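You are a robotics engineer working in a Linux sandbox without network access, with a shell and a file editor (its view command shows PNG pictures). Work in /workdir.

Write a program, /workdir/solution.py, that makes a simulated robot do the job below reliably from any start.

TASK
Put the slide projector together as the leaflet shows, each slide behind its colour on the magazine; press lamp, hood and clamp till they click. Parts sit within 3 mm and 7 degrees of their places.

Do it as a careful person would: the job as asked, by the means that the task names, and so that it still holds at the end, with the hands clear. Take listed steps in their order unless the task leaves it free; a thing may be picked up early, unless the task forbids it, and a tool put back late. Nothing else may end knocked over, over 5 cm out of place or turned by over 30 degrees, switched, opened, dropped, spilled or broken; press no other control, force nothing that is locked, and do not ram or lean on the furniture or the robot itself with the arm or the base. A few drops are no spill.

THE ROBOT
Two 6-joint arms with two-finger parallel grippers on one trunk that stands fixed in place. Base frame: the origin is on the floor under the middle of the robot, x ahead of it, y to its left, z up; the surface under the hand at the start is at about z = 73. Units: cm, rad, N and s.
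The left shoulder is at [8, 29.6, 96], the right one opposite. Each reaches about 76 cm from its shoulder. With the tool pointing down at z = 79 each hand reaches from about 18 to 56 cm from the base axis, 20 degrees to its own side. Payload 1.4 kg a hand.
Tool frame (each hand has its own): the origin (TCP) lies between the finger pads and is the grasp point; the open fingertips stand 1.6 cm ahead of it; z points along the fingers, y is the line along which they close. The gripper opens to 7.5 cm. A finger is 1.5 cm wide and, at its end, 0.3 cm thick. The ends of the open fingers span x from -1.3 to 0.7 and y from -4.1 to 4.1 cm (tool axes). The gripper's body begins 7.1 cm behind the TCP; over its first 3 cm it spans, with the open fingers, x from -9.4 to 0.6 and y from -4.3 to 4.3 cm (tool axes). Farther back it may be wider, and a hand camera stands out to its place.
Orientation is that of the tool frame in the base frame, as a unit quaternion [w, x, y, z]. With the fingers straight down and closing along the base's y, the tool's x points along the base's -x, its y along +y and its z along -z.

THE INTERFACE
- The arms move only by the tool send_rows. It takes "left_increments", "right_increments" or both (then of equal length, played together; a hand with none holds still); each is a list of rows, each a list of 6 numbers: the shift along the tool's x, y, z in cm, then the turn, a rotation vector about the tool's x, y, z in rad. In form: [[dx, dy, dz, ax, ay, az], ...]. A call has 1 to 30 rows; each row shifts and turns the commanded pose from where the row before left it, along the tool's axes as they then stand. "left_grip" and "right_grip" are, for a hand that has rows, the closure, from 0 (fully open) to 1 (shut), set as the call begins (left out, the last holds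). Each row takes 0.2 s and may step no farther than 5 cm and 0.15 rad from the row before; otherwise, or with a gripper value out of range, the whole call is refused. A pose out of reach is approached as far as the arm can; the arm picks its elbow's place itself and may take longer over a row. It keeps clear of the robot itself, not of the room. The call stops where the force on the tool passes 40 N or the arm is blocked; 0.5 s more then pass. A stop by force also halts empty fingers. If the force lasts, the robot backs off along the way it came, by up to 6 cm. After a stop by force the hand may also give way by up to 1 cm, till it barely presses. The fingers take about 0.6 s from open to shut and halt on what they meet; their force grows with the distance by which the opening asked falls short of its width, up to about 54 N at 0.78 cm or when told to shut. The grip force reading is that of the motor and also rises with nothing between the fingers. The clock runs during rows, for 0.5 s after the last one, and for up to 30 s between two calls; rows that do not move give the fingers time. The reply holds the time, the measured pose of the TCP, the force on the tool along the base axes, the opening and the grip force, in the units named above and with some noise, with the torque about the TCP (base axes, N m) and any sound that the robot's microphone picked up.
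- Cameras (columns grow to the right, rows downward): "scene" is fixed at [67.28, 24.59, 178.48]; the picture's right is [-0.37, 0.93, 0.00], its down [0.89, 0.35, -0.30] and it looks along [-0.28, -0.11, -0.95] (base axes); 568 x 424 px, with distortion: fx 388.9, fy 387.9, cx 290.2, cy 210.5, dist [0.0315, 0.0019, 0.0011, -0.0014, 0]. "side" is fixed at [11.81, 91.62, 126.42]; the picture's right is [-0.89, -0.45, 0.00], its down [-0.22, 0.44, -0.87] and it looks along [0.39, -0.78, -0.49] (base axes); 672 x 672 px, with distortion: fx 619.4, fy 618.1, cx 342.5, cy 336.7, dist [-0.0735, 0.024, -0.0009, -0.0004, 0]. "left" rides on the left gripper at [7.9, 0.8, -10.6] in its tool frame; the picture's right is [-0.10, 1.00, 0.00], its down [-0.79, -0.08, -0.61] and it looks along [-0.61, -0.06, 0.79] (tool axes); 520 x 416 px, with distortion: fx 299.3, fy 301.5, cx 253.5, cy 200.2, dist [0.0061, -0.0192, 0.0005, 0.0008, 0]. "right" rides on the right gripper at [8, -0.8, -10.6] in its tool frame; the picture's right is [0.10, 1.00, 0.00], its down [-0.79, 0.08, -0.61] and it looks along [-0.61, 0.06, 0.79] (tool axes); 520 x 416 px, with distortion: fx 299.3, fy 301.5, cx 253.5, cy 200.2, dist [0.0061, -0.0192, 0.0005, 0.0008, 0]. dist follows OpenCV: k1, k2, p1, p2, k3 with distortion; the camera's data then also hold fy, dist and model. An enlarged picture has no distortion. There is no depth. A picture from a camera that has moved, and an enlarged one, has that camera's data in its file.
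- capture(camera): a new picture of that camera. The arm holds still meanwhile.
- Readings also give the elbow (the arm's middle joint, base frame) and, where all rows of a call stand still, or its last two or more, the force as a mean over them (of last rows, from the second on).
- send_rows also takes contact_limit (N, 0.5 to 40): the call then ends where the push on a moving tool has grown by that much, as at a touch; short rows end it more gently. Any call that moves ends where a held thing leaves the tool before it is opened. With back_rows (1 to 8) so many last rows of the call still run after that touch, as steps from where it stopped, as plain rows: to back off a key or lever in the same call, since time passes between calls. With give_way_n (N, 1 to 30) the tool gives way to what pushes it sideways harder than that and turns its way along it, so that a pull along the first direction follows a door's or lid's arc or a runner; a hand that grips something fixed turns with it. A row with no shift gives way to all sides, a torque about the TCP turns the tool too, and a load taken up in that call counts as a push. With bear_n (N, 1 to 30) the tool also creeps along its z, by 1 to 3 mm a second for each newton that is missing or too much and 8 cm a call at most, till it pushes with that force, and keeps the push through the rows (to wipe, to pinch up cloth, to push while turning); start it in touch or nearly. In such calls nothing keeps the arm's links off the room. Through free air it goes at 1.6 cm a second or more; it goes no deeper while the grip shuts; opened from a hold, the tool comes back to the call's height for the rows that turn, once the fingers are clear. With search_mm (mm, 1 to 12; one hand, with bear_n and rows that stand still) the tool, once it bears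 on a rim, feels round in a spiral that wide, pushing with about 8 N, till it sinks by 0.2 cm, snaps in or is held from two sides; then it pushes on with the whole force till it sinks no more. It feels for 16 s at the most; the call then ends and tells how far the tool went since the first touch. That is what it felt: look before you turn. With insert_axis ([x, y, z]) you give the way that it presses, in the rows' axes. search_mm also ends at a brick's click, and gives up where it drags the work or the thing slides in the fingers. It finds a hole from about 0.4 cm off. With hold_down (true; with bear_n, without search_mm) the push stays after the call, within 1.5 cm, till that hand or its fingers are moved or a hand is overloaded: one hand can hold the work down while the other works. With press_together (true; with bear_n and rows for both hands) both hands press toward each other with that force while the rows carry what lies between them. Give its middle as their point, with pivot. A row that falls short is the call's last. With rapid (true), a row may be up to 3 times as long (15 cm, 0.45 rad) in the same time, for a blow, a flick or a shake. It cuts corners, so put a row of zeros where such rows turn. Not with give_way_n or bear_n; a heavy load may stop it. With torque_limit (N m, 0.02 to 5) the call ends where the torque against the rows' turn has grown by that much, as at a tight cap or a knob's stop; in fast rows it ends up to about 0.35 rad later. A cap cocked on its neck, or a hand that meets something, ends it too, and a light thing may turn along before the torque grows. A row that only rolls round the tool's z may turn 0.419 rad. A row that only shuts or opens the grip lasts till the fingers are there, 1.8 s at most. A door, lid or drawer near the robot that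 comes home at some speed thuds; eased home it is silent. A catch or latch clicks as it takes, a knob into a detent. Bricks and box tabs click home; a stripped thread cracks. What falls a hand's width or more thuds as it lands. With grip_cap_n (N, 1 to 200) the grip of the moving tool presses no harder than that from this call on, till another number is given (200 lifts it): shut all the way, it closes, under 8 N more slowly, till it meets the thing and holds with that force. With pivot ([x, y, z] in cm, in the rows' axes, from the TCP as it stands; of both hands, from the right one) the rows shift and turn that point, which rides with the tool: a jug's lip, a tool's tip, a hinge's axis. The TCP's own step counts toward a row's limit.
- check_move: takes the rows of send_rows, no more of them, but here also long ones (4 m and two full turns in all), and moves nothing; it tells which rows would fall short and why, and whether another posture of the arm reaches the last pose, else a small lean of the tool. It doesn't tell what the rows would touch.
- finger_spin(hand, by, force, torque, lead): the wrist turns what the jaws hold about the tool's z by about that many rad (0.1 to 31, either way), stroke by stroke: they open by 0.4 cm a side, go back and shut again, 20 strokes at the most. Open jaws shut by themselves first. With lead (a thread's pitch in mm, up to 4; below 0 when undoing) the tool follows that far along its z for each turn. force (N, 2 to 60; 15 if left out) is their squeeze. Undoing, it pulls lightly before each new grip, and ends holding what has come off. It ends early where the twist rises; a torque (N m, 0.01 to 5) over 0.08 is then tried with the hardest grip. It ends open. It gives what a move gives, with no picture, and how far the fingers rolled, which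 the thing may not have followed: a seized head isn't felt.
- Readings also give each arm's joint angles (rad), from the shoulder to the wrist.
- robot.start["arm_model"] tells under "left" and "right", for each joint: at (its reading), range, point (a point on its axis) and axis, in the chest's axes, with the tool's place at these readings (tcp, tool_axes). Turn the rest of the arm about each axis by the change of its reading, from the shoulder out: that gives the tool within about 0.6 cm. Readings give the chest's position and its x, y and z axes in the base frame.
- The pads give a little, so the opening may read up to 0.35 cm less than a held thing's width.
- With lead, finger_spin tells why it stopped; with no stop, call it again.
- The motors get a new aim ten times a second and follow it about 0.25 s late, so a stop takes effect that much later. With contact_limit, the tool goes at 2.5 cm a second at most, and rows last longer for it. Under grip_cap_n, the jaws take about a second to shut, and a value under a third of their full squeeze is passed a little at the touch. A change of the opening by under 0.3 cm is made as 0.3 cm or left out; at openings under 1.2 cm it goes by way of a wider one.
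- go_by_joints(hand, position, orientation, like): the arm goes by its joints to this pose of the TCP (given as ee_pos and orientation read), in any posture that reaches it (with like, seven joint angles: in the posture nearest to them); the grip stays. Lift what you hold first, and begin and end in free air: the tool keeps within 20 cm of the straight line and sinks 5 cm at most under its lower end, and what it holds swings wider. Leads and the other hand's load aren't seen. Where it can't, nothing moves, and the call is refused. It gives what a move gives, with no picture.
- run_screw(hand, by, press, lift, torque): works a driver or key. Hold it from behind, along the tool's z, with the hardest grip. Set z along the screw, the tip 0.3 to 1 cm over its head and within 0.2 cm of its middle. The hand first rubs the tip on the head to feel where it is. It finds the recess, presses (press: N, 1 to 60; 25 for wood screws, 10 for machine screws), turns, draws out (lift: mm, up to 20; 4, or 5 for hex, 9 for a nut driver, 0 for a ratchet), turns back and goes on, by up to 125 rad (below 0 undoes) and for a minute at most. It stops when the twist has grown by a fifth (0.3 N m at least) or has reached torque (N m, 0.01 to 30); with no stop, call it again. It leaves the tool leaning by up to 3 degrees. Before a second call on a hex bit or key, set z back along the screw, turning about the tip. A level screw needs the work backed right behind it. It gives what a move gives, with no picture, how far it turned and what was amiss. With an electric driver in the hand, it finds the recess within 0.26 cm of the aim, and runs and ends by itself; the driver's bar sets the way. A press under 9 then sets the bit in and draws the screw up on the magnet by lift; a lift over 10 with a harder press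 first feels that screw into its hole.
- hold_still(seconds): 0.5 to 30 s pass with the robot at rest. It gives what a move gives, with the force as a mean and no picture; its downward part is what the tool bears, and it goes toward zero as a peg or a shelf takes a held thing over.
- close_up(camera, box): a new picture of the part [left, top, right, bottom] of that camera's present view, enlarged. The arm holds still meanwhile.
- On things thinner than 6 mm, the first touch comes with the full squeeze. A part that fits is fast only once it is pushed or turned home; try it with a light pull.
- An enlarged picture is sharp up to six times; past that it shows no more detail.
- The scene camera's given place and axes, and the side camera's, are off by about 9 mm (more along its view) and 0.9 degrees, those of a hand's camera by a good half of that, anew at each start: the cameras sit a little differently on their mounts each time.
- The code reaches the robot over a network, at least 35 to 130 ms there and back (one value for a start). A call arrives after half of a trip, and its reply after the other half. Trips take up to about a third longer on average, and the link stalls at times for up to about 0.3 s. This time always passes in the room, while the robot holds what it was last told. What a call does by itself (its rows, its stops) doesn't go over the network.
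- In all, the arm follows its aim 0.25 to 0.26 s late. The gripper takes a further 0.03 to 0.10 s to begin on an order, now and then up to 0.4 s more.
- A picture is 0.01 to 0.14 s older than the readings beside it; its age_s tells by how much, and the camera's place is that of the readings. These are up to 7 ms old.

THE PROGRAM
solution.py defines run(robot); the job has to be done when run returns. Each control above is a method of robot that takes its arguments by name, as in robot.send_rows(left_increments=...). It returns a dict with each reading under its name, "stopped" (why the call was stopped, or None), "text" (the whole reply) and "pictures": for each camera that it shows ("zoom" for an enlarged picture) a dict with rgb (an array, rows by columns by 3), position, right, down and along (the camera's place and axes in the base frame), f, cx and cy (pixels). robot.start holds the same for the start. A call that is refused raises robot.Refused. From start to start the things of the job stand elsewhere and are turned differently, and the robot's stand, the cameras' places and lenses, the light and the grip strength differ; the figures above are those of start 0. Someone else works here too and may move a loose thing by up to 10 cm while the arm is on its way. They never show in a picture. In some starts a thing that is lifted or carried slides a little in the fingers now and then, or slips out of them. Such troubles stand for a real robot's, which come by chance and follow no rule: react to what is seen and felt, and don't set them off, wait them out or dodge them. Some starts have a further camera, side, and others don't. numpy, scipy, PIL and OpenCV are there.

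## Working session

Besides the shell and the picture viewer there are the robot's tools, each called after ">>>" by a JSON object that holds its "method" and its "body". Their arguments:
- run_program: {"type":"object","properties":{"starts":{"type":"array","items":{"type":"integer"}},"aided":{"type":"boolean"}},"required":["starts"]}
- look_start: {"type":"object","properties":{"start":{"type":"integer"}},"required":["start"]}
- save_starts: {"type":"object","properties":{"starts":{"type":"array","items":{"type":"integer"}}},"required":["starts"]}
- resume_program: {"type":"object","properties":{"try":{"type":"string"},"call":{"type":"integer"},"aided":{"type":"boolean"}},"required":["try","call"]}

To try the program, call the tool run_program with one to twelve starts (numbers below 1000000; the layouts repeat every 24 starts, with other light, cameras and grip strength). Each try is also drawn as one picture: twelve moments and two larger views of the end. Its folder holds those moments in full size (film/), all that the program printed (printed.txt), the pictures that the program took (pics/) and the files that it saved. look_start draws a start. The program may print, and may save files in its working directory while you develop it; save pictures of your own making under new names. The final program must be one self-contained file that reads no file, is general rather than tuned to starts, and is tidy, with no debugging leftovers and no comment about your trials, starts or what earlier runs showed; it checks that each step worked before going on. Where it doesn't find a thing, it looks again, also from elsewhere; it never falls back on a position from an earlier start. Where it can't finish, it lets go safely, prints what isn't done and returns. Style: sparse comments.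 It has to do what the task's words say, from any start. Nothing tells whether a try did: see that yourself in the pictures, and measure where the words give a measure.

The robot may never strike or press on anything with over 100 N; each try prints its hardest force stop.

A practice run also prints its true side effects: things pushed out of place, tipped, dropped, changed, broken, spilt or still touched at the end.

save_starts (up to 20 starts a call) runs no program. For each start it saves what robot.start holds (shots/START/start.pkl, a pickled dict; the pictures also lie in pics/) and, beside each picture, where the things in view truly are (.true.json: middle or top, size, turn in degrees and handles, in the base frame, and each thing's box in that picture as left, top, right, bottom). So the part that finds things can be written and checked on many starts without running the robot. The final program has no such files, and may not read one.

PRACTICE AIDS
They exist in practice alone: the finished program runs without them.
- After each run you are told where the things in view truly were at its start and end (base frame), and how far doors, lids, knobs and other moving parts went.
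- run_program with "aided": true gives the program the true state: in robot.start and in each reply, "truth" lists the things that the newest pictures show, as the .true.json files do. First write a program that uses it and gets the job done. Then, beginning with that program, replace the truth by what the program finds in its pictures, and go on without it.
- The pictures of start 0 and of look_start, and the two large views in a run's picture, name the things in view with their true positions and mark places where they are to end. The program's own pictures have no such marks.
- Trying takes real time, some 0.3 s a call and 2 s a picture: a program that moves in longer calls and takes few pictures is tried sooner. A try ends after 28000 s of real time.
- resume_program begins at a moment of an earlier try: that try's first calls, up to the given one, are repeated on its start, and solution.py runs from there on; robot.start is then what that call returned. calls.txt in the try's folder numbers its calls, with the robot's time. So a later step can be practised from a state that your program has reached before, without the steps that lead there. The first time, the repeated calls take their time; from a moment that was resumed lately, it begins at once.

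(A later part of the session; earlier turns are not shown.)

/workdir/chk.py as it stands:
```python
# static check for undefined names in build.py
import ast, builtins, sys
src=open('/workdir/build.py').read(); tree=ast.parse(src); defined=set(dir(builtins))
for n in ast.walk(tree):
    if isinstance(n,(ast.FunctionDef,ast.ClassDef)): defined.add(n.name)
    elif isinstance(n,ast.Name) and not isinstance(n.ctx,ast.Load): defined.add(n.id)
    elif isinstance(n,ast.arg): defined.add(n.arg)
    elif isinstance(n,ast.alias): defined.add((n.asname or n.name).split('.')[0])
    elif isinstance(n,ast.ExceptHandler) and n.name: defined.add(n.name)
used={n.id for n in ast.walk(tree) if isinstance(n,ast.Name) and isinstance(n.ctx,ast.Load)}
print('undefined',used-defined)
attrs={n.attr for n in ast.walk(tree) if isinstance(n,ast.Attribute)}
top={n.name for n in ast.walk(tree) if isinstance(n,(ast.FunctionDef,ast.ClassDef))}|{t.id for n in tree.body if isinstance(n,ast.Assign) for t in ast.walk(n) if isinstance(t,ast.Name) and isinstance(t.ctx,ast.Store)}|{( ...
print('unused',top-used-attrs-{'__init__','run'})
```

>>> {"method": "run_program", "body": {"starts": [396,397,398,399,400,401,402,403,404,405]}}

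```text
start 396: the program ran to its end; ended at 1175 s after 592 calls; force stops 0; side effects: none; picture: runs/067_start396/film.png
truly, at the start (base frame, cm): slide projector middle [46.1, 6.8, 77.8], turned -85.0 degrees; lamp mirror middle [33.5, 42.1, 76.3], turned -84.0 degrees; condenser middle [43.7, 43.1, 76.3], turned -39.0 degrees; heat filter middle [35.1, 27.2, 76.3], turned -84.0 degrees; condenser middle [41.9, 31.7, 76.3], turned -144.0 degrees; projection lens middle [57.8, -8.3, 75.2], turned 4.0 degrees; slide magazine middle [42.0, -23.7, 75.1], turned -97.0 degrees; green slide middle [32.1, -22.2, 76.3], turned -97.0 degrees; red slide middle [33.2, -13.2, 76.3], turned -97.0 degrees; white slide middle [30.9, -31.1, 76.3], turned -97.0 degrees; blue slide middle [31.7, -25.1, 76.3], turned -97.0 degrees; yellow slide middle [32.5, -19.2, 76.3], turned -97.0 degrees; purple slide middle [31.3, -28.1, 76.3], turned -97.0 degrees; orange slide middle [32.9, -16.2, 76.3], turned -97.0 degrees; projector lamp middle [47.0, 27.4, 74.9], turned 115.0 degrees; lamp hood middle [53.2, 36.6, 78.1], turned -84.0 degrees
truly, at the end (base frame, cm): slide projector middle [46.1, 6.8, 77.8], turned -85.0 degrees; lamp mirror middle [49.1, 18.1, 79.3], turned -85.0 degrees; condenser middle [49.7, 12.1, 79.3], turned -85.0 degrees; heat filter middle [49.9, 9.9, 79.3], turned -85.0 degrees; condenser middle [50.1, 7.8, 79.3], turned -85.0 degrees; projection lens middle [51.0, -1.8, 79.3], turned -85.0 degrees; slide magazine middle [41.6, 4.6, 77.3], turned -85.0 degrees; green slide middle [41.1, 9.9, 78.9], turned -85.0 degrees; red slide middle [41.3, 8.4, 78.9], turned -85.0 degrees; white slide middle [41.4, 6.9, 78.9], turned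 -85.0 degrees; blue slide middle [41.5, 5.4, 78.9], turned -85.0 degrees; yellow slide middle [41.6, 4.0, 78.9], turned -85.0 degrees; purple slide middle [41.8, 2.4, 78.9], turned -85.0 degrees; orange slide middle [41.9, 0.9, 78.9], turned -84.0 degrees; projector lamp middle [49.4, 15.2, 79.0], turned 145.0 degrees; lamp hood middle [49.6, 12.9, 80.3], turned -85.0 degrees
The projector is put together.

start 397: the program ran to its end; ended at 1291 s after 625 calls; force stops 0; side effects: none; picture: runs/067_start397/film.png
truly, at the start (base frame, cm): slide projector middle [54.8, 0.6, 77.8], turned 24.0 degrees; lamp mirror middle [44.0, 37.5, 76.3], turned -90.0 degrees; condenser middle [46.3, 40.4, 76.3], turned -93.0 degrees; heat filter middle [44.0, 22.5, 76.3], turned -90.0 degrees; condenser middle [49.5, 31.8, 76.3], turned -103.0 degrees; projection lens middle [64.5, -10.1, 75.2], turned -7.0 degrees; slide magazine middle [54.0, -28.3, 75.1], turned -90.0 degrees; green slide middle [44.0, -28.0, 76.3], turned -90.0 degrees; red slide middle [44.0, -19.0, 76.3], turned -90.0 degrees; white slide middle [44.0, -37.0, 76.3], turned -90.0 degrees; blue slide middle [44.0, -31.0, 76.3], turned -90.0 degrees; yellow slide middle [44.0, -25.0, 76.3], turned -90.0 degrees; purple slide middle [44.0, -34.0, 76.3], turned -90.0 degrees; orange slide middle [44.0, -22.0, 76.3], turned -90.0 degrees; projector lamp middle [58.5, 14.4, 74.1], turned -31.0 degrees; lamp hood middle [65.7, 23.1, 78.1], turned 2.0 degrees
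truly, at the end (base frame, cm): slide projector middle [48.7, -2.7, 77.8], turned 22.0 degrees; lamp mirror middle [36.9, -3.2, 79.3], turned 22.0 degrees; condenser middle [46.6, 0.8, 79.3], turned -158.0 degrees; heat filter middle [44.6, -0.1, 79.3], turned 22.0 degrees; condenser middle [42.5, -0.9, 79.3], turned -158.0 degrees; projection lens middle [55.5, 4.5, 79.3], turned 22.0 degrees; slide magazine middle [52.1, -6.4, 77.3], turned 22.0 degrees; green slide middle [47.2, -8.4, 78.9], turned 22.0 degrees; red slide middle [48.7, -7.8, 78.9], turned 22.0 degrees; white slide middle [50.1, -7.3, 78.9], turned 22.0 degrees; blue slide middle [51.4, -6.7, 78.9], turned 22.0 degrees; yellow slide middle [52.8, -6.1, 78.9], turned 22.0 degrees; purple slide middle [54.2, -5.6, 78.9], turned 22.0 degrees; orange slide middle [55.5, -5.1, 78.9], turned 22.0 degrees; projector lamp middle [39.6, -2.1, 79.0], turned 165.0 degrees; lamp hood middle [41.8, -1.2, 80.3], turned 23.0 degrees
The projector is put together.

start 398: the program ran to its end; ended at 1449 s after 716 calls; force stops 0; side effects: none; picture: runs/067_start398/film.png
truly, at the start (base frame, cm): slide projector middle [54.0, 0.5, 77.8], turned -4.0 degrees; lamp mirror middle [44.4, 40.1, 76.3], turned -90.0 degrees; condenser middle [43.8, 37.4, 75.8], turned -102.0 degrees; heat filter middle [44.3, 25.0, 76.3], turned -90.0 degrees; condenser middle [53.6, 39.1, 76.3], turned -60.0 degrees; projection lens middle [64.9, -17.8, 76.0], turned -164.0 degrees; slide magazine middle [52.8, -27.8, 75.1], turned -91.0 degrees; green slide middle [42.8, -27.4, 76.3], turned -91.0 degrees; red slide middle [42.9, -18.4, 76.3], turned -91.0 degrees; white slide middle [42.7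, -36.4, 76.3], turned -91.0 degrees; blue slide middle [42.8, -30.4, 76.3], turned -91.0 degrees; yellow slide middle [42.9, -24.4, 76.3], turned -91.0 degrees; purple slide middle [42.8, -33.4, 76.3], turned -91.0 degrees; orange slide middle [42.9, -21.4, 76.3], turned -91.0 degrees; projector lamp middle [46.3, 21.7, 74.9], turned -135.0 degrees; lamp hood middle [61.0, 22.0, 78.1], turned -130.0 degrees
truly, at the end (base frame, cm): slide projector middle [50.2, -2.5, 77.8], turned -5.0 degrees; lamp mirror middle [39.5, 2.4, 79.3], turned -5.0 degrees; condenser middle [49.9, 1.5, 79.3], turned 175.0 degrees; heat filter middle [47.7, 1.7, 79.3], turned -5.0 degrees; condenser middle [45.5, 1.8, 79.3], turned -5.0 degrees; projection lens middle [59.4, 0.8, 79.3], turned -5.0 degrees; slide magazine middle [51.6, -7.4, 77.3], turned -5.0 degrees; green slide middle [46.3, -7.0, 78.9], turned -5.0 degrees; red slide middle [47.9, -7.1, 78.9], turned -4.0 degrees; white slide middle [49.4, -7.2, 78.9], turned -4.0 degrees; blue slide middle [50.9, -7.3, 78.9], turned -4.0 degrees; yellow slide middle [52.4, -7.5, 78.9], turned -5.0 degrees; purple slide middle [53.9, -7.6, 78.9], turned -5.0 degrees; orange slide middle [55.4, -7.7, 78.9], turned -5.0 degrees; projector lamp middle [42.4, 2.1, 79.0], turned -114.0 degrees; lamp hood middle [44.7, 1.9, 80.3], turned -4.0 degrees
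the fingers met something at the condenser 2
the left arm fell short
The projector is put together.

start 399: the program ran to its end; ended at 1139 s after 587 calls; force stops 0; side effects: none; picture: runs/067_start399/film.png
truly, at the start (base frame, cm): slide projector middle [44.5, 6.0, 77.8], turned -90.0 degrees; lamp mirror middle [34.0, 40.2, 76.3], turned -88.0 degrees; condenser middle [47.5, 34.8, 76.3], turned -9.0 degrees; heat filter middle [34.6, 25.2, 76.3], turned -88.0 degrees; condenser middle [42.4, 39.4, 76.3], turned -147.0 degrees; projection lens middle [53.5, -11.8, 75.7], turned -37.0 degrees; slide magazine middle [44.0, -23.3, 75.1], turned -90.0 degrees; green slide middle [34.0, -23.0, 76.3], turned -90.0 degrees; red slide middle [34.0, -14.0, 76.3], turned -90.0 degrees; white slide middle [34.0, -32.0, 76.3], turned -90.0 degrees; blue slide middle [34.0, -26.0, 76.3], turned -90.0 degrees; yellow slide middle [34.0, -20.0, 76.3], turned -90.0 degrees; purple slide middle [34.0, -29.0, 76.3], turned -90.0 degrees; orange slide middle [34.0, -17.0, 76.3], turned -90.0 degrees; projector lamp middle [40.8, 25.7, 74.9], turned 81.0 degrees; lamp hood middle [62.2, 36.2, 77.9], turned 41.0 degrees
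truly, at the end (base frame, cm): slide projector middle [44.5, 6.0, 77.8], turned -90.0 degrees; lamp mirror middle [48.5, 17.0, 79.3], turned -90.0 degrees; condenser middle [48.5, 6.6, 79.3], turned -90.0 degrees; heat filter middle [48.5, 8.8, 79.3], turned -90.0 degrees; condenser middle [48.5, 11.0, 79.3], turned -90.0 degrees; projection lens middle [48.5, -3.0, 79.3], turned -89.0 degrees; slide magazine middle [39.8, 4.3, 77.3], turned -90.0 degrees; green slide middle [39.7, 9.5, 78.9], turned -90.0 degrees; red slide middle [39.7, 8.0, 78.9], turned -90.0 degrees; white slide middle [39.7, 6.5, 78.9], turned -89.0 degrees; blue slide middle [39.8, 5.1, 78.9], turned -90.0 degrees; yellow slide middle [39.8, 3.6, 78.9], turned -90.0 degrees; purple slide middle [39.7, 2.0, 78.9], turned -90.0 degrees; orange slide middle [39.8, 0.5, 78.9], turned -90.0 degrees; projector lamp middle [48.5, 14.1, 79.0], turned 103.0 degrees; lamp hood middle [48.5, 11.8, 80.3], turned -90.0 degrees
The projector is put together.

start 400: the program ran to its end; ended at 1342 s after 656 calls; force stops 0; side effects: none; picture: runs/067_start400/film.png
truly, at the start (base frame, cm): slide projector middle [49.9, -0.3, 77.8], turned -92.0 degrees; lamp mirror middle [39.0, 37.5, 76.3], turned -90.0 degrees; condenser middle [50.3, 35.6, 76.3], turned 5.0 degrees; heat filter middle [39.0, 22.5, 76.3], turned -90.0 degrees; condenser middle [44.1, 44.6, 73.7], turned -161.0 degrees; projection lens middle [59.4, -25.1, 76.3], turned -93.0 degrees; slide magazine middle [49.2, -28.8, 75.1], turned -93.0 degrees; green slide middle [39.3, -27.9, 76.3], turned -93.0 degrees; red slide middle [39.8, -18.9, 76.3], turned -93.0 degrees; white slide middle [38.7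, -36.9, 76.3], turned -93.0 degrees; blue slide middle [39.1, -30.9, 76.3], turned -93.0 degrees; yellow slide middle [39.4, -24.9, 76.3], turned -93.0 degrees; purple slide middle [38.9, -33.9, 76.3], turned -93.0 degrees; orange slide middle [39.6, -21.9, 76.3], turned -93.0 degrees; projector lamp middle [57.9, 15.3, 74.1], turned 127.0 degrees; lamp hood middle [65.5, 31.5, 78.0], turned -98.0 degrees
truly, at the end (base frame, cm): slide projector middle [42.6, -2.1, 77.8], turned -85.0 degrees; lamp mirror middle [45.6, 9.2, 79.3], turned -85.0 degrees; condenser middle [46.1, 3.2, 79.3], turned -85.0 degrees; heat filter middle [46.3, 1.0, 79.3], turned -85.0 degrees; condenser middle [46.5, -1.2, 79.3], turned -85.0 degrees; projection lens middle [47.4, -10.7, 79.3], turned -85.0 degrees; slide magazine middle [38.0, -4.3, 77.3], turned -85.0 degrees; green slide middle [37.6, 1.0, 78.9], turned -85.0 degrees; red slide middle [37.7, -0.5, 78.9], turned -85.0 degrees; white slide middle [37.8, -2.0, 78.9], turned -85.0 degrees; blue slide middle [37.9, -3.6, 78.9], turned -85.0 degrees; yellow slide middle [38.1, -5.0, 78.9], turned -85.0 degrees; purple slide middle [38.2, -6.5, 78.9], turned -85.0 degrees; orange slide middle [38.3, -8.0, 78.9], turned -85.0 degrees; lamp hood middle [46.0, 4.0, 80.3], turned -85.0 degrees; lens clamp middle [47.3, -10.1, 80.2], turned -85.0 degrees
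the condenser 1 slipped out of the fingers
the green slipped out of the fingers
The projector is put together.

start 401: the program ran to its end; ended at 1142 s after 578 calls; force stops 0; side effects: none; picture: runs/067_start401/film.png
truly, at the start (base frame, cm): slide projector middle [53.3, 8.3, 77.8], turned -93.0 degrees; lamp mirror middle [37.8, 48.1, 76.3], turned -88.0 degrees; condenser middle [51.9, 49.9, 76.3], turned 55.0 degrees; heat filter middle [38.3, 33.1, 76.3], turned -88.0 degrees; condenser middle [53.6, 37.4, 76.3], turned 118.0 degrees; projection lens middle [59.0, -14.1, 76.3], turned -90.0 degrees; slide magazine middle [49.0, -18.3, 75.1], turned -90.0 degrees; green slide middle [39.0, -18.0, 76.3], turned -90.0 degrees; red slide middle [39.0, -9.0, 76.3], turned -90.0 degrees; white slide middle [39.0, -27.0, 76.3], turned -90.0 degrees; blue slide middle [39.0, -21.0, 76.3], turned -90.0 degrees; yellow slide middle [39.0, -15.0, 76.3], turned -90.0 degrees; purple slide middle [39.0, -24.0, 76.3], turned -90.0 degrees; orange slide middle [39.0, -12.0, 76.3], turned -90.0 degrees; projector lamp middle [35.5, 27.2, 74.1], turned -97.0 degrees; lamp hood middle [64.8, 43.2, 78.0], turned 9.0 degrees
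truly, at the end (base frame, cm): slide projector middle [47.3, 7.6, 77.8], turned -93.0 degrees; lamp mirror middle [51.9, 18.3, 79.3], turned -93.0 degrees; condenser middle [51.3, 7.9, 79.3], turned 87.0 degrees; heat filter middle [51.5, 10.1, 79.3], turned -93.0 degrees; condenser middle [51.6, 12.3, 79.3], turned 87.0 degrees; projection lens middle [50.7, -1.6, 79.3], turned -95.0 degrees; slide magazine middle [42.4, 6.1, 77.3], turned -93.0 degrees; green slide middle [42.7, 11.4, 78.9], turned -93.0 degrees; red slide middle [42.7, 9.8, 78.9], turned -93.0 degrees; white slide middle [42.6, 8.4, 78.9], turned -93.0 degrees; blue slide middle [42.5, 6.9, 78.9], turned -93.0 degrees; yellow slide middle [42.4, 5.4, 78.9], turned -93.0 degrees; purple slide middle [42.3, 3.9, 78.9], turned -93.0 degrees; orange slide middle [42.2, 2.4, 78.9], turned -93.0 degrees; projector lamp middle [51.7, 15.4, 79.0], turned 11.0 degrees; lamp hood middle [51.6, 13.1, 80.3], turned -93.0 degrees
The projector is put together.

start 402: the program ran to its end; ended at 1392 s after 679 calls; force stops 0; side effects: none; picture: runs/067_start402/film.png
truly, at the start (base frame, cm): slide projector middle [54.3, 16.0, 77.8], turned -92.0 degrees; lamp mirror middle [45.3, 51.1, 76.3], turned -87.0 degrees; condenser middle [59.8, 40.7, 76.3], turned 156.0 degrees; heat filter middle [46.0, 36.2, 76.3], turned -87.0 degrees; condenser middle [55.2, 58.7, 73.7], turned -128.0 degrees; projection lens middle [67.2, -3.8, 76.0], turned 114.0 degrees; slide magazine middle [52.6, -11.9, 75.1], turned -96.0 degrees; green slide middle [42.7, -10.6, 76.3], turned -96.0 degrees; red slide middle [43.6, -1.6, 76.3], turned -96.0 degrees; white slide middle [41.8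, -19.5, 76.3], turned -96.0 degrees; blue slide middle [42.4, -13.6, 76.3], turned -96.0 degrees; yellow slide middle [43.0, -7.6, 76.3], turned -96.0 degrees; purple slide middle [42.1, -16.6, 76.3], turned -96.0 degrees; orange slide middle [43.3, -4.6, 76.3], turned -96.0 degrees; projector lamp middle [52.0, 35.1, 74.9], turned -16.0 degrees; lamp hood middle [70.4, 46.1, 78.1], turned 103.0 degrees
truly, at the end (base frame, cm): slide projector middle [43.1, 14.8, 77.8], turned -89.0 degrees; lamp mirror middle [47.0, 25.8, 79.3], turned -89.0 degrees; condenser middle [47.0, 19.8, 79.3], turned 91.0 degrees; heat filter middle [47.1, 17.6, 79.3], turned -89.0 degrees; condenser middle [47.1, 15.4, 79.3], turned 91.0 degrees; projection lens middle [47.3, 5.8, 79.3], turned -89.0 degrees; slide magazine middle [38.3, 13.0, 77.3], turned -89.0 degrees; green slide middle [38.2, 18.2, 78.9], turned -89.0 degrees; red slide middle [38.2, 16.7, 78.9], turned -89.0 degrees; white slide middle [38.3, 15.2, 78.9], turned -89.0 degrees; blue slide middle [38.3, 13.8, 78.9], turned -89.0 degrees; yellow slide middle [38.3, 12.2, 78.9], turned -89.0 degrees; purple slide middle [38.4, 10.8, 78.9], turned -89.0 degrees; orange slide middle [38.4, 9.3, 78.9], turned -89.0 degrees; projector lamp middle [47.0, 22.9, 79.0], turned -150.0 degrees; lamp hood middle [47.0, 20.6, 80.3], turned -89.0 degrees
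the hood has been turned, for a better hold
the hood is not where it was
The projector is put together.

start 403: the program ran to its end; ended at 1177 s after 604 calls; force stops 0; side effects: none; picture: runs/067_start403/film.png
truly, at the start (base frame, cm): slide projector middle [47.8, 4.4, 77.8], turned -95.0 degrees; lamp mirror middle [34.0, 42.5, 76.3], turned -90.0 degrees; condenser middle [56.4, 45.3, 76.3], turned -140.0 degrees; heat filter middle [34.0, 27.5, 76.3], turned -90.0 degrees; condenser middle [41.3, 46.5, 75.5], turned 88.0 degrees; projection lens middle [54.0, -19.1, 76.3], turned -90.0 degrees; slide magazine middle [44.0, -23.3, 75.1], turned -90.0 degrees; green slide middle [34.0, -23.0, 76.3], turned -90.0 degrees; red slide middle [34.0, -14.0, 76.3], turned -90.0 degrees; white slide middle [34.0, -32.0, 76.3], turned -90.0 degrees; blue slide middle [34.0, -26.0, 76.3], turned -90.0 degrees; yellow slide middle [34.0, -20.0, 76.3], turned -90.0 degrees; purple slide middle [34.0, -29.0, 76.3], turned -90.0 degrees; orange slide middle [34.0, -17.0, 76.3], turned -90.0 degrees; projector lamp middle [51.8, 19.2, 74.1], turned 75.0 degrees; lamp hood middle [61.6, 34.6, 77.9], turned 172.0 degrees
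truly, at the end (base frame, cm): slide projector middle [47.8, 4.4, 77.8], turned -95.0 degrees; lamp mirror middle [52.7, 15.0, 79.3], turned -95.0 degrees; condenser middle [52.1, 9.1, 79.3], turned -95.0 degrees; heat filter middle [52.0, 6.9, 79.3], turned -95.0 degrees; condenser middle [51.8, 4.7, 79.3], turned 85.0 degrees; projection lens middle [50.9, -4.9, 79.3], turned -95.0 degrees; slide magazine middle [42.9, 3.1, 77.3], turned -95.0 degrees; green slide middle [43.3, 8.4, 78.9], turned -95.0 degrees; red slide middle [43.2, 6.9, 78.9], turned -95.0 degrees; white slide middle [43.0, 5.4, 78.9], turned -95.0 degrees; blue slide middle [42.9, 3.9, 78.9], turned -95.0 degrees; yellow slide middle [42.8, 2.4, 78.9], turned -95.0 degrees; purple slide middle [42.7, 0.9, 78.9], turned -95.0 degrees; orange slide middle [42.6, -0.6, 78.9], turned -95.0 degrees; projector lamp middle [52.4, 12.2, 79.0], turned -1.0 degrees; lamp hood middle [52.2, 9.9, 80.3], turned -95.0 degrees
The projector is put together.

start 404: the program ran to its end; ended at 1594 s after 737 calls; force stops 0; side effects: none; picture: runs/067_start404/film.png
truly, at the start (base frame, cm): slide projector middle [54.2, 0.0, 77.8], turned 161.0 degrees; lamp mirror middle [44.0, 37.5, 76.3], turned -90.0 degrees; condenser middle [59.4, 41.7, 75.5], turned 93.0 degrees; heat filter middle [44.0, 22.5, 76.3], turned -90.0 degrees; condenser middle [51.7, 33.3, 76.3], turned -123.0 degrees; projection lens middle [63.9, -24.1, 76.3], turned -90.0 degrees; slide magazine middle [54.0, -28.3, 75.1], turned -90.0 degrees; green slide middle [44.0, -28.0, 76.3], turned -90.0 degrees; red slide middle [44.0, -19.0, 76.3], turned -90.0 degrees; white slide middle [44.0,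 -37.0, 76.3], turned -90.0 degrees; blue slide middle [44.0, -31.0, 76.3], turned -90.0 degrees; yellow slide middle [44.0, -25.0, 76.3], turned -90.0 degrees; purple slide middle [44.0, -34.0, 76.3], turned -90.0 degrees; orange slide middle [44.0, -22.0, 76.3], turned -90.0 degrees; projector lamp middle [57.1, 15.9, 74.1], turned 150.0 degrees; lamp hood middle [64.3, 23.4, 78.1], turned -160.0 degrees
truly, at the end (base frame, cm): slide projector middle [48.6, -2.1, 77.8], turned 157.0 degrees; lamp mirror middle [57.2, -10.1, 79.3], turned 157.0 degrees; condenser middle [47.6, -6.0, 79.3], turned 157.0 degrees; heat filter middle [49.6, -6.9, 79.3], turned 157.0 degrees; condenser middle [51.7, -7.8, 79.3], turned 157.0 degrees; projection lens middle [38.8, -2.3, 79.3], turned 159.0 degrees; slide magazine middle [48.8, 2.9, 77.3], turned 157.0 degrees; green slide middle [53.6, 0.9, 78.9], turned 157.0 degrees; red slide middle [52.3, 1.5, 78.9], turned 157.0 degrees; white slide middle [50.9, 2.0, 78.9], turned 157.0 degrees; blue slide middle [49.5, 2.6, 78.9], turned 157.0 degrees; yellow slide middle [48.1, 3.2, 78.9], turned 157.0 degrees; purple slide middle [46.7, 3.8, 78.9], turned 157.0 degrees; orange slide middle [45.4, 4.4, 78.9], turned 157.0 degrees; projector lamp middle [54.5, -9.0, 79.0], turned 152.0 degrees; lamp hood middle [52.4, -8.1, 80.3], turned 157.0 degrees
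The projector is put together.

start 405: the program ran to its end; ended at 1208 s after 617 calls; force stops 0; side effects: none; picture: runs/067_start405/film.png
truly, at the start (base frame, cm): slide projector middle [51.2, 1.1, 77.8], turned -97.0 degrees; lamp mirror middle [39.9, 38.4, 76.3], turned -94.0 degrees; condenser middle [46.2, 37.9, 76.3], turned -6.0 degrees; heat filter middle [38.8, 23.4, 76.3], turned -94.0 degrees; condenser middle [46.6, 27.6, 76.3], turned 137.0 degrees; projection lens middle [58.0, -23.7, 76.3], turned -90.0 degrees; slide magazine middle [48.1, -27.9, 75.1], turned -90.0 degrees; green slide middle [38.1, -27.7, 76.3], turned -90.0 degrees; red slide middle [38.1, -18.7, 76.3], turned -90.0 degrees; white slide middle [38.1, -36.7, 76.3], turned -90.0 degrees; blue slide middle [38.1, -30.7, 76.3], turned -90.0 degrees; yellow slide middle [38.1, -24.7, 76.3], turned -90.0 degrees; purple slide middle [38.1, -33.7, 76.3], turned -90.0 degrees; orange slide middle [38.1, -21.7, 76.3], turned -90.0 degrees; projector lamp middle [54.3, 23.9, 74.9], turned 124.0 degrees; lamp hood middle [62.0, 28.5, 78.1], turned -103.0 degrees
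truly, at the end (base frame, cm): slide projector middle [44.4, 1.0, 77.8], turned -92.0 degrees; lamp mirror middle [48.7, 11.9, 79.3], turned -92.0 degrees; condenser middle [48.4, 1.5, 79.3], turned -92.0 degrees; heat filter middle [48.4, 3.7, 79.3], turned -92.0 degrees; condenser middle [48.5, 5.9, 79.3], turned 88.0 degrees; projection lens middle [48.0, -8.1, 79.3], turned -92.0 degrees; slide magazine middle [39.6, -0.7, 77.3], turned -92.0 degrees; green slide middle [39.7, 4.6, 78.9], turned -92.0 degrees; red slide middle [39.7, 3.1, 78.9], turned -92.0 degrees; white slide middle [39.7, 1.6, 78.9], turned -92.0 degrees; blue slide middle [39.6, 0.1, 78.9], turned -92.0 degrees; yellow slide middle [39.6, -1.4, 78.9], turned -92.0 degrees; purple slide middle [39.5, -2.9, 78.9], turned -92.0 degrees; orange slide middle [39.5, -4.4, 78.9], turned -92.0 degrees; projector lamp middle [48.6, 9.0, 79.0], turned -171.0 degrees; lamp hood middle [48.6, 6.7, 80.3], turned -92.0 degrees
The projector is put together.
```

```bash
cd /workdir && cmp solution.py solution_067.py && echo same && python chk.py; cat last.py; python last.py 067 17 18; ls -la v/a.png
```

```text
same
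undefined set()
unused {'__getitem__'}
# last.py RUN k... : for each start of a run, the k-th last enlarged pictures -> v/a.png
import sys,glob,cv2,numpy as np
run=sys.argv[1]; ks=[int(k) for k in sys.argv[2:]]; ims=[]
for d in sorted(glob.glob(f'runs/{run}_start*')):
    fs=sorted(glob.glob(d+'/pics/*_zoom.png'),key=lambda f:int(f.split('/')[-1].split('_')[0]))
    for k in ks:
        ims.append(cv2.putText(cv2.resize(cv2.imread(fs[-k]),(360,288),interpolation=cv2.INTER_AREA),d.split('start')[1],(3,16),0,.6,(0,255,255),2))
c=4; ims+=[ims[0]*0]*(-len(ims)%c); cv2.imwrite('v/a.png',np.vstack([np.hstack(ims[k:k+c]) for k in range(0,len(ims),c)]))
-rw-r--r-- 1 agent agent 2866973 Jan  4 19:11 v/a.png
```

```bash
cd /workdir; ls; grep -n "#" solution.py | head -80
```

```text
all24.sh
b1.py
b2.py
b3.py
ba.py
brief.sh
build.py
build.sh
cams.pkl
chk.py
col.py
d1.py
d2.py
d3.py
d4.py
d5.py
d6.py
dev.py
e1.py
e2.py
e3.py
e4.py
e5.py
e6.py
e7.py
e9.py
ed.py
exp_head.py
fk1.py
fk2.py
last.py
layout.txt
lib.py
m_clamp.py
m_fing.py
m_hood.py
m_lamp.py
m_parts.py
m_proj.py
m_tray.py
m_win.py
maps.py
mb.py
mont.py
ok.py
ov.py
p.py
p1.py
p2.py
parts1.pkl
pics
plan_turnpush.py
proj1.pkl
r1.py
replay.py
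resume.py
runs
sheet.py
sheet2.py
shots
solution.py
solution_056.py
solution_067.py
src
src_039
src_040
src_041
src_042
src_049
src_052
src_053
src_054
src_055
src_061
src_065
src_066
src_067
src_v1
start0
stockov.py
t1.py
t10.py
t11.py
t12.py
t13.py
t14.py
t15.py
t16.py
t17.py
t18.py
t19.py
t2.py
t20.py
t21.py
t22.py
t23.py
t24.py
t25.py
t26.py
t27.py
t28.py
t29.py
t3.py
t30.py
t31.py
t32.py
t33.py
t34.py
t35.py
t36.py
t37.py
t38.py
t39.py
t4.py
t40.py
t41.py
t42.py
t43.py
t44.py
t45.py
t46.py
t47.py
t48.py
t49.py
t5.py
t50.py
t51.py
t52.py
t53.py
t54.py
t55.py
t56.py
t57.py
t58.py
t59.py
t6.py
t60.py
t61.py
t62.py
t63.py
t64.py
t65.py
t66.py
t67.py
t68.py
t69.py
t7.py
t70.py
t71.py
t72.py
t73.py
t74.py
t75.py
t76.py
t77.py
t78.py
t79.py
t8.py
t80.py
t81.py
t82.py
t83.py
t84.py
t85.py
t86.py
t87.py
t88.py
t89.py
t9.py
t90.py
t91.py
t92.py
t93.py
t94.py
t95.py
tr.sh
tt.sh
v
vstate.py
x.py
zoomov.py
1211:            # A part that has left the fingers may lean on something, or be back where it came from.
1510:        # The fingers have to be astride the handle, and a slanting one rides up over it unless it lies against a corner.
1523:    # Fingers that close along a slope roll a round part away, all the more if it can roll off an edge.
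1686:        # What can roll is drawn lengthwise with the fingers astride it, or rolled by them.
1696:    # Drawn by its top, a part tips unless it reaches well ahead of the fingers.
1785:# Where the hands work on the projector: the line along which they close, their points, and their most lean.
2533:        # Pulled off its middle, the projector turns in the fingers; the wrist turns against that.
```

View /workdir/v/a.png

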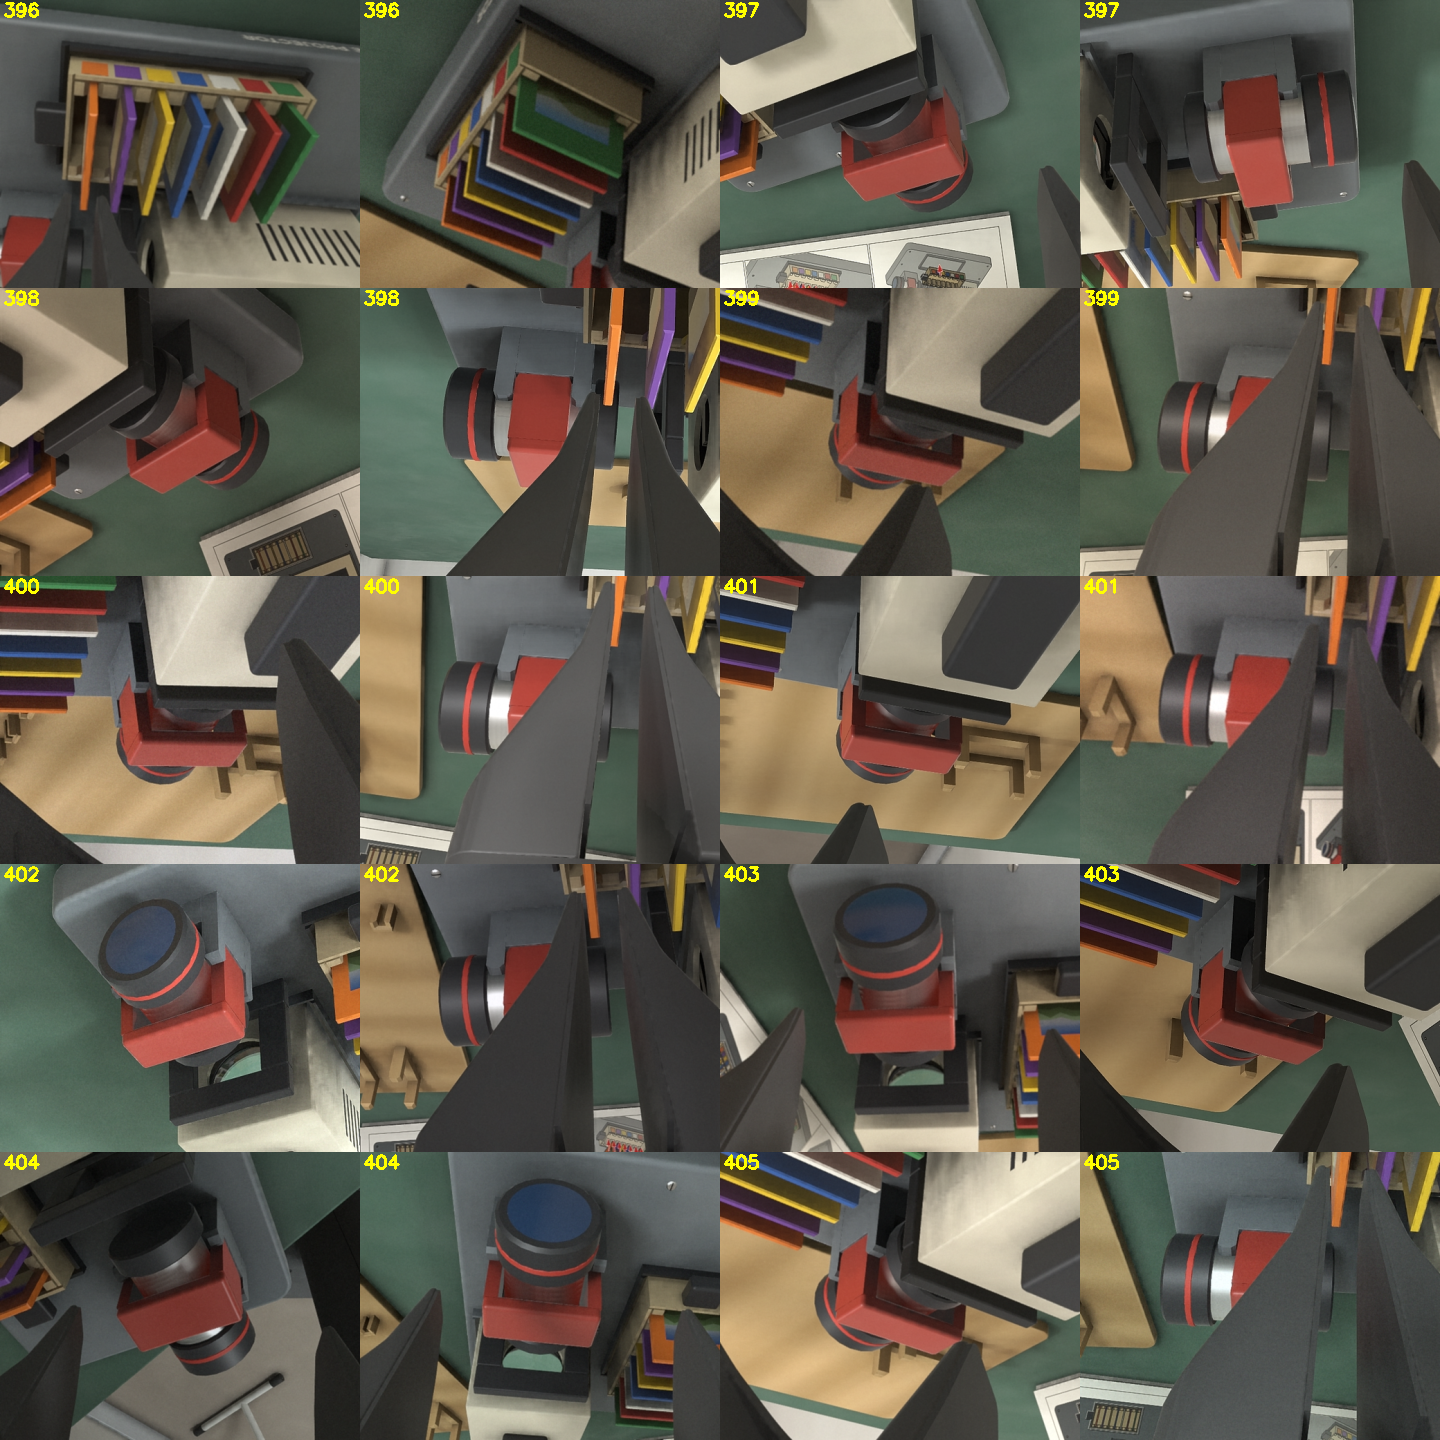

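```bash
cd /workdir && python - <<'E'
import glob,cv2,numpy as np
d=glob.glob('runs/067_start396')[0]
fs=sorted(glob.glob(d+'/pics/*_zoom.png'),key=lambda f:int(f.split('/')[-1].split('_')[0]))
ims=[cv2.putText(cv2.resize(cv2.imread(f),(360,288),interpolation=cv2.INTER_AREA),f.split('/')[-1],(3,16),0,.6,(0,255,255),2) for f in fs[-28:-16]]
cv2.imwrite('v/a.png',np.vstack([np.hstack(ims[k:k+4]) for k in range(0,12,4)]))
E
tail -20 runs/067_start396/printed.txt
```

```text
The projector is put together.
```

View /workdir/v/a.png

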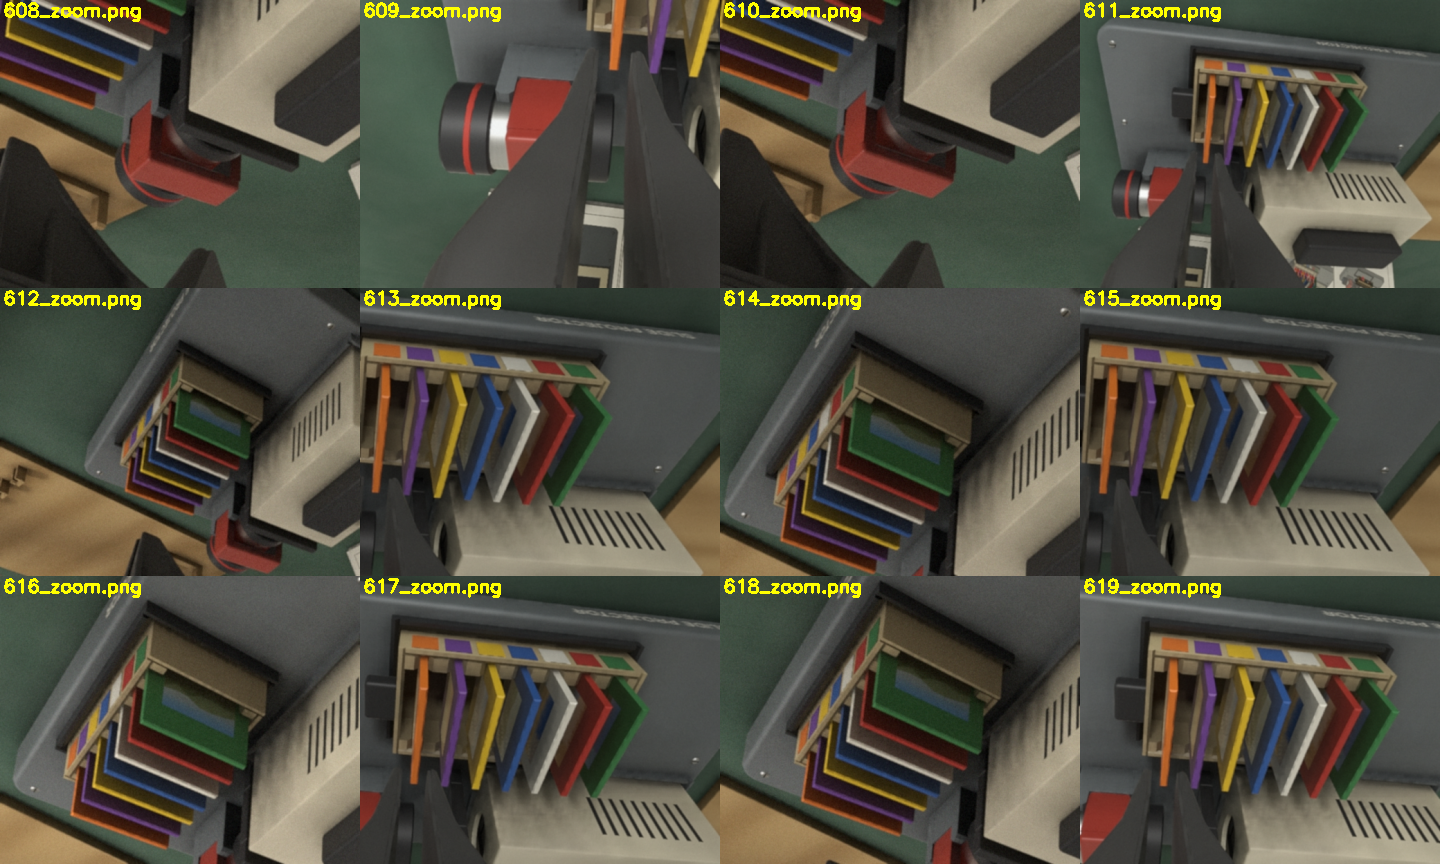

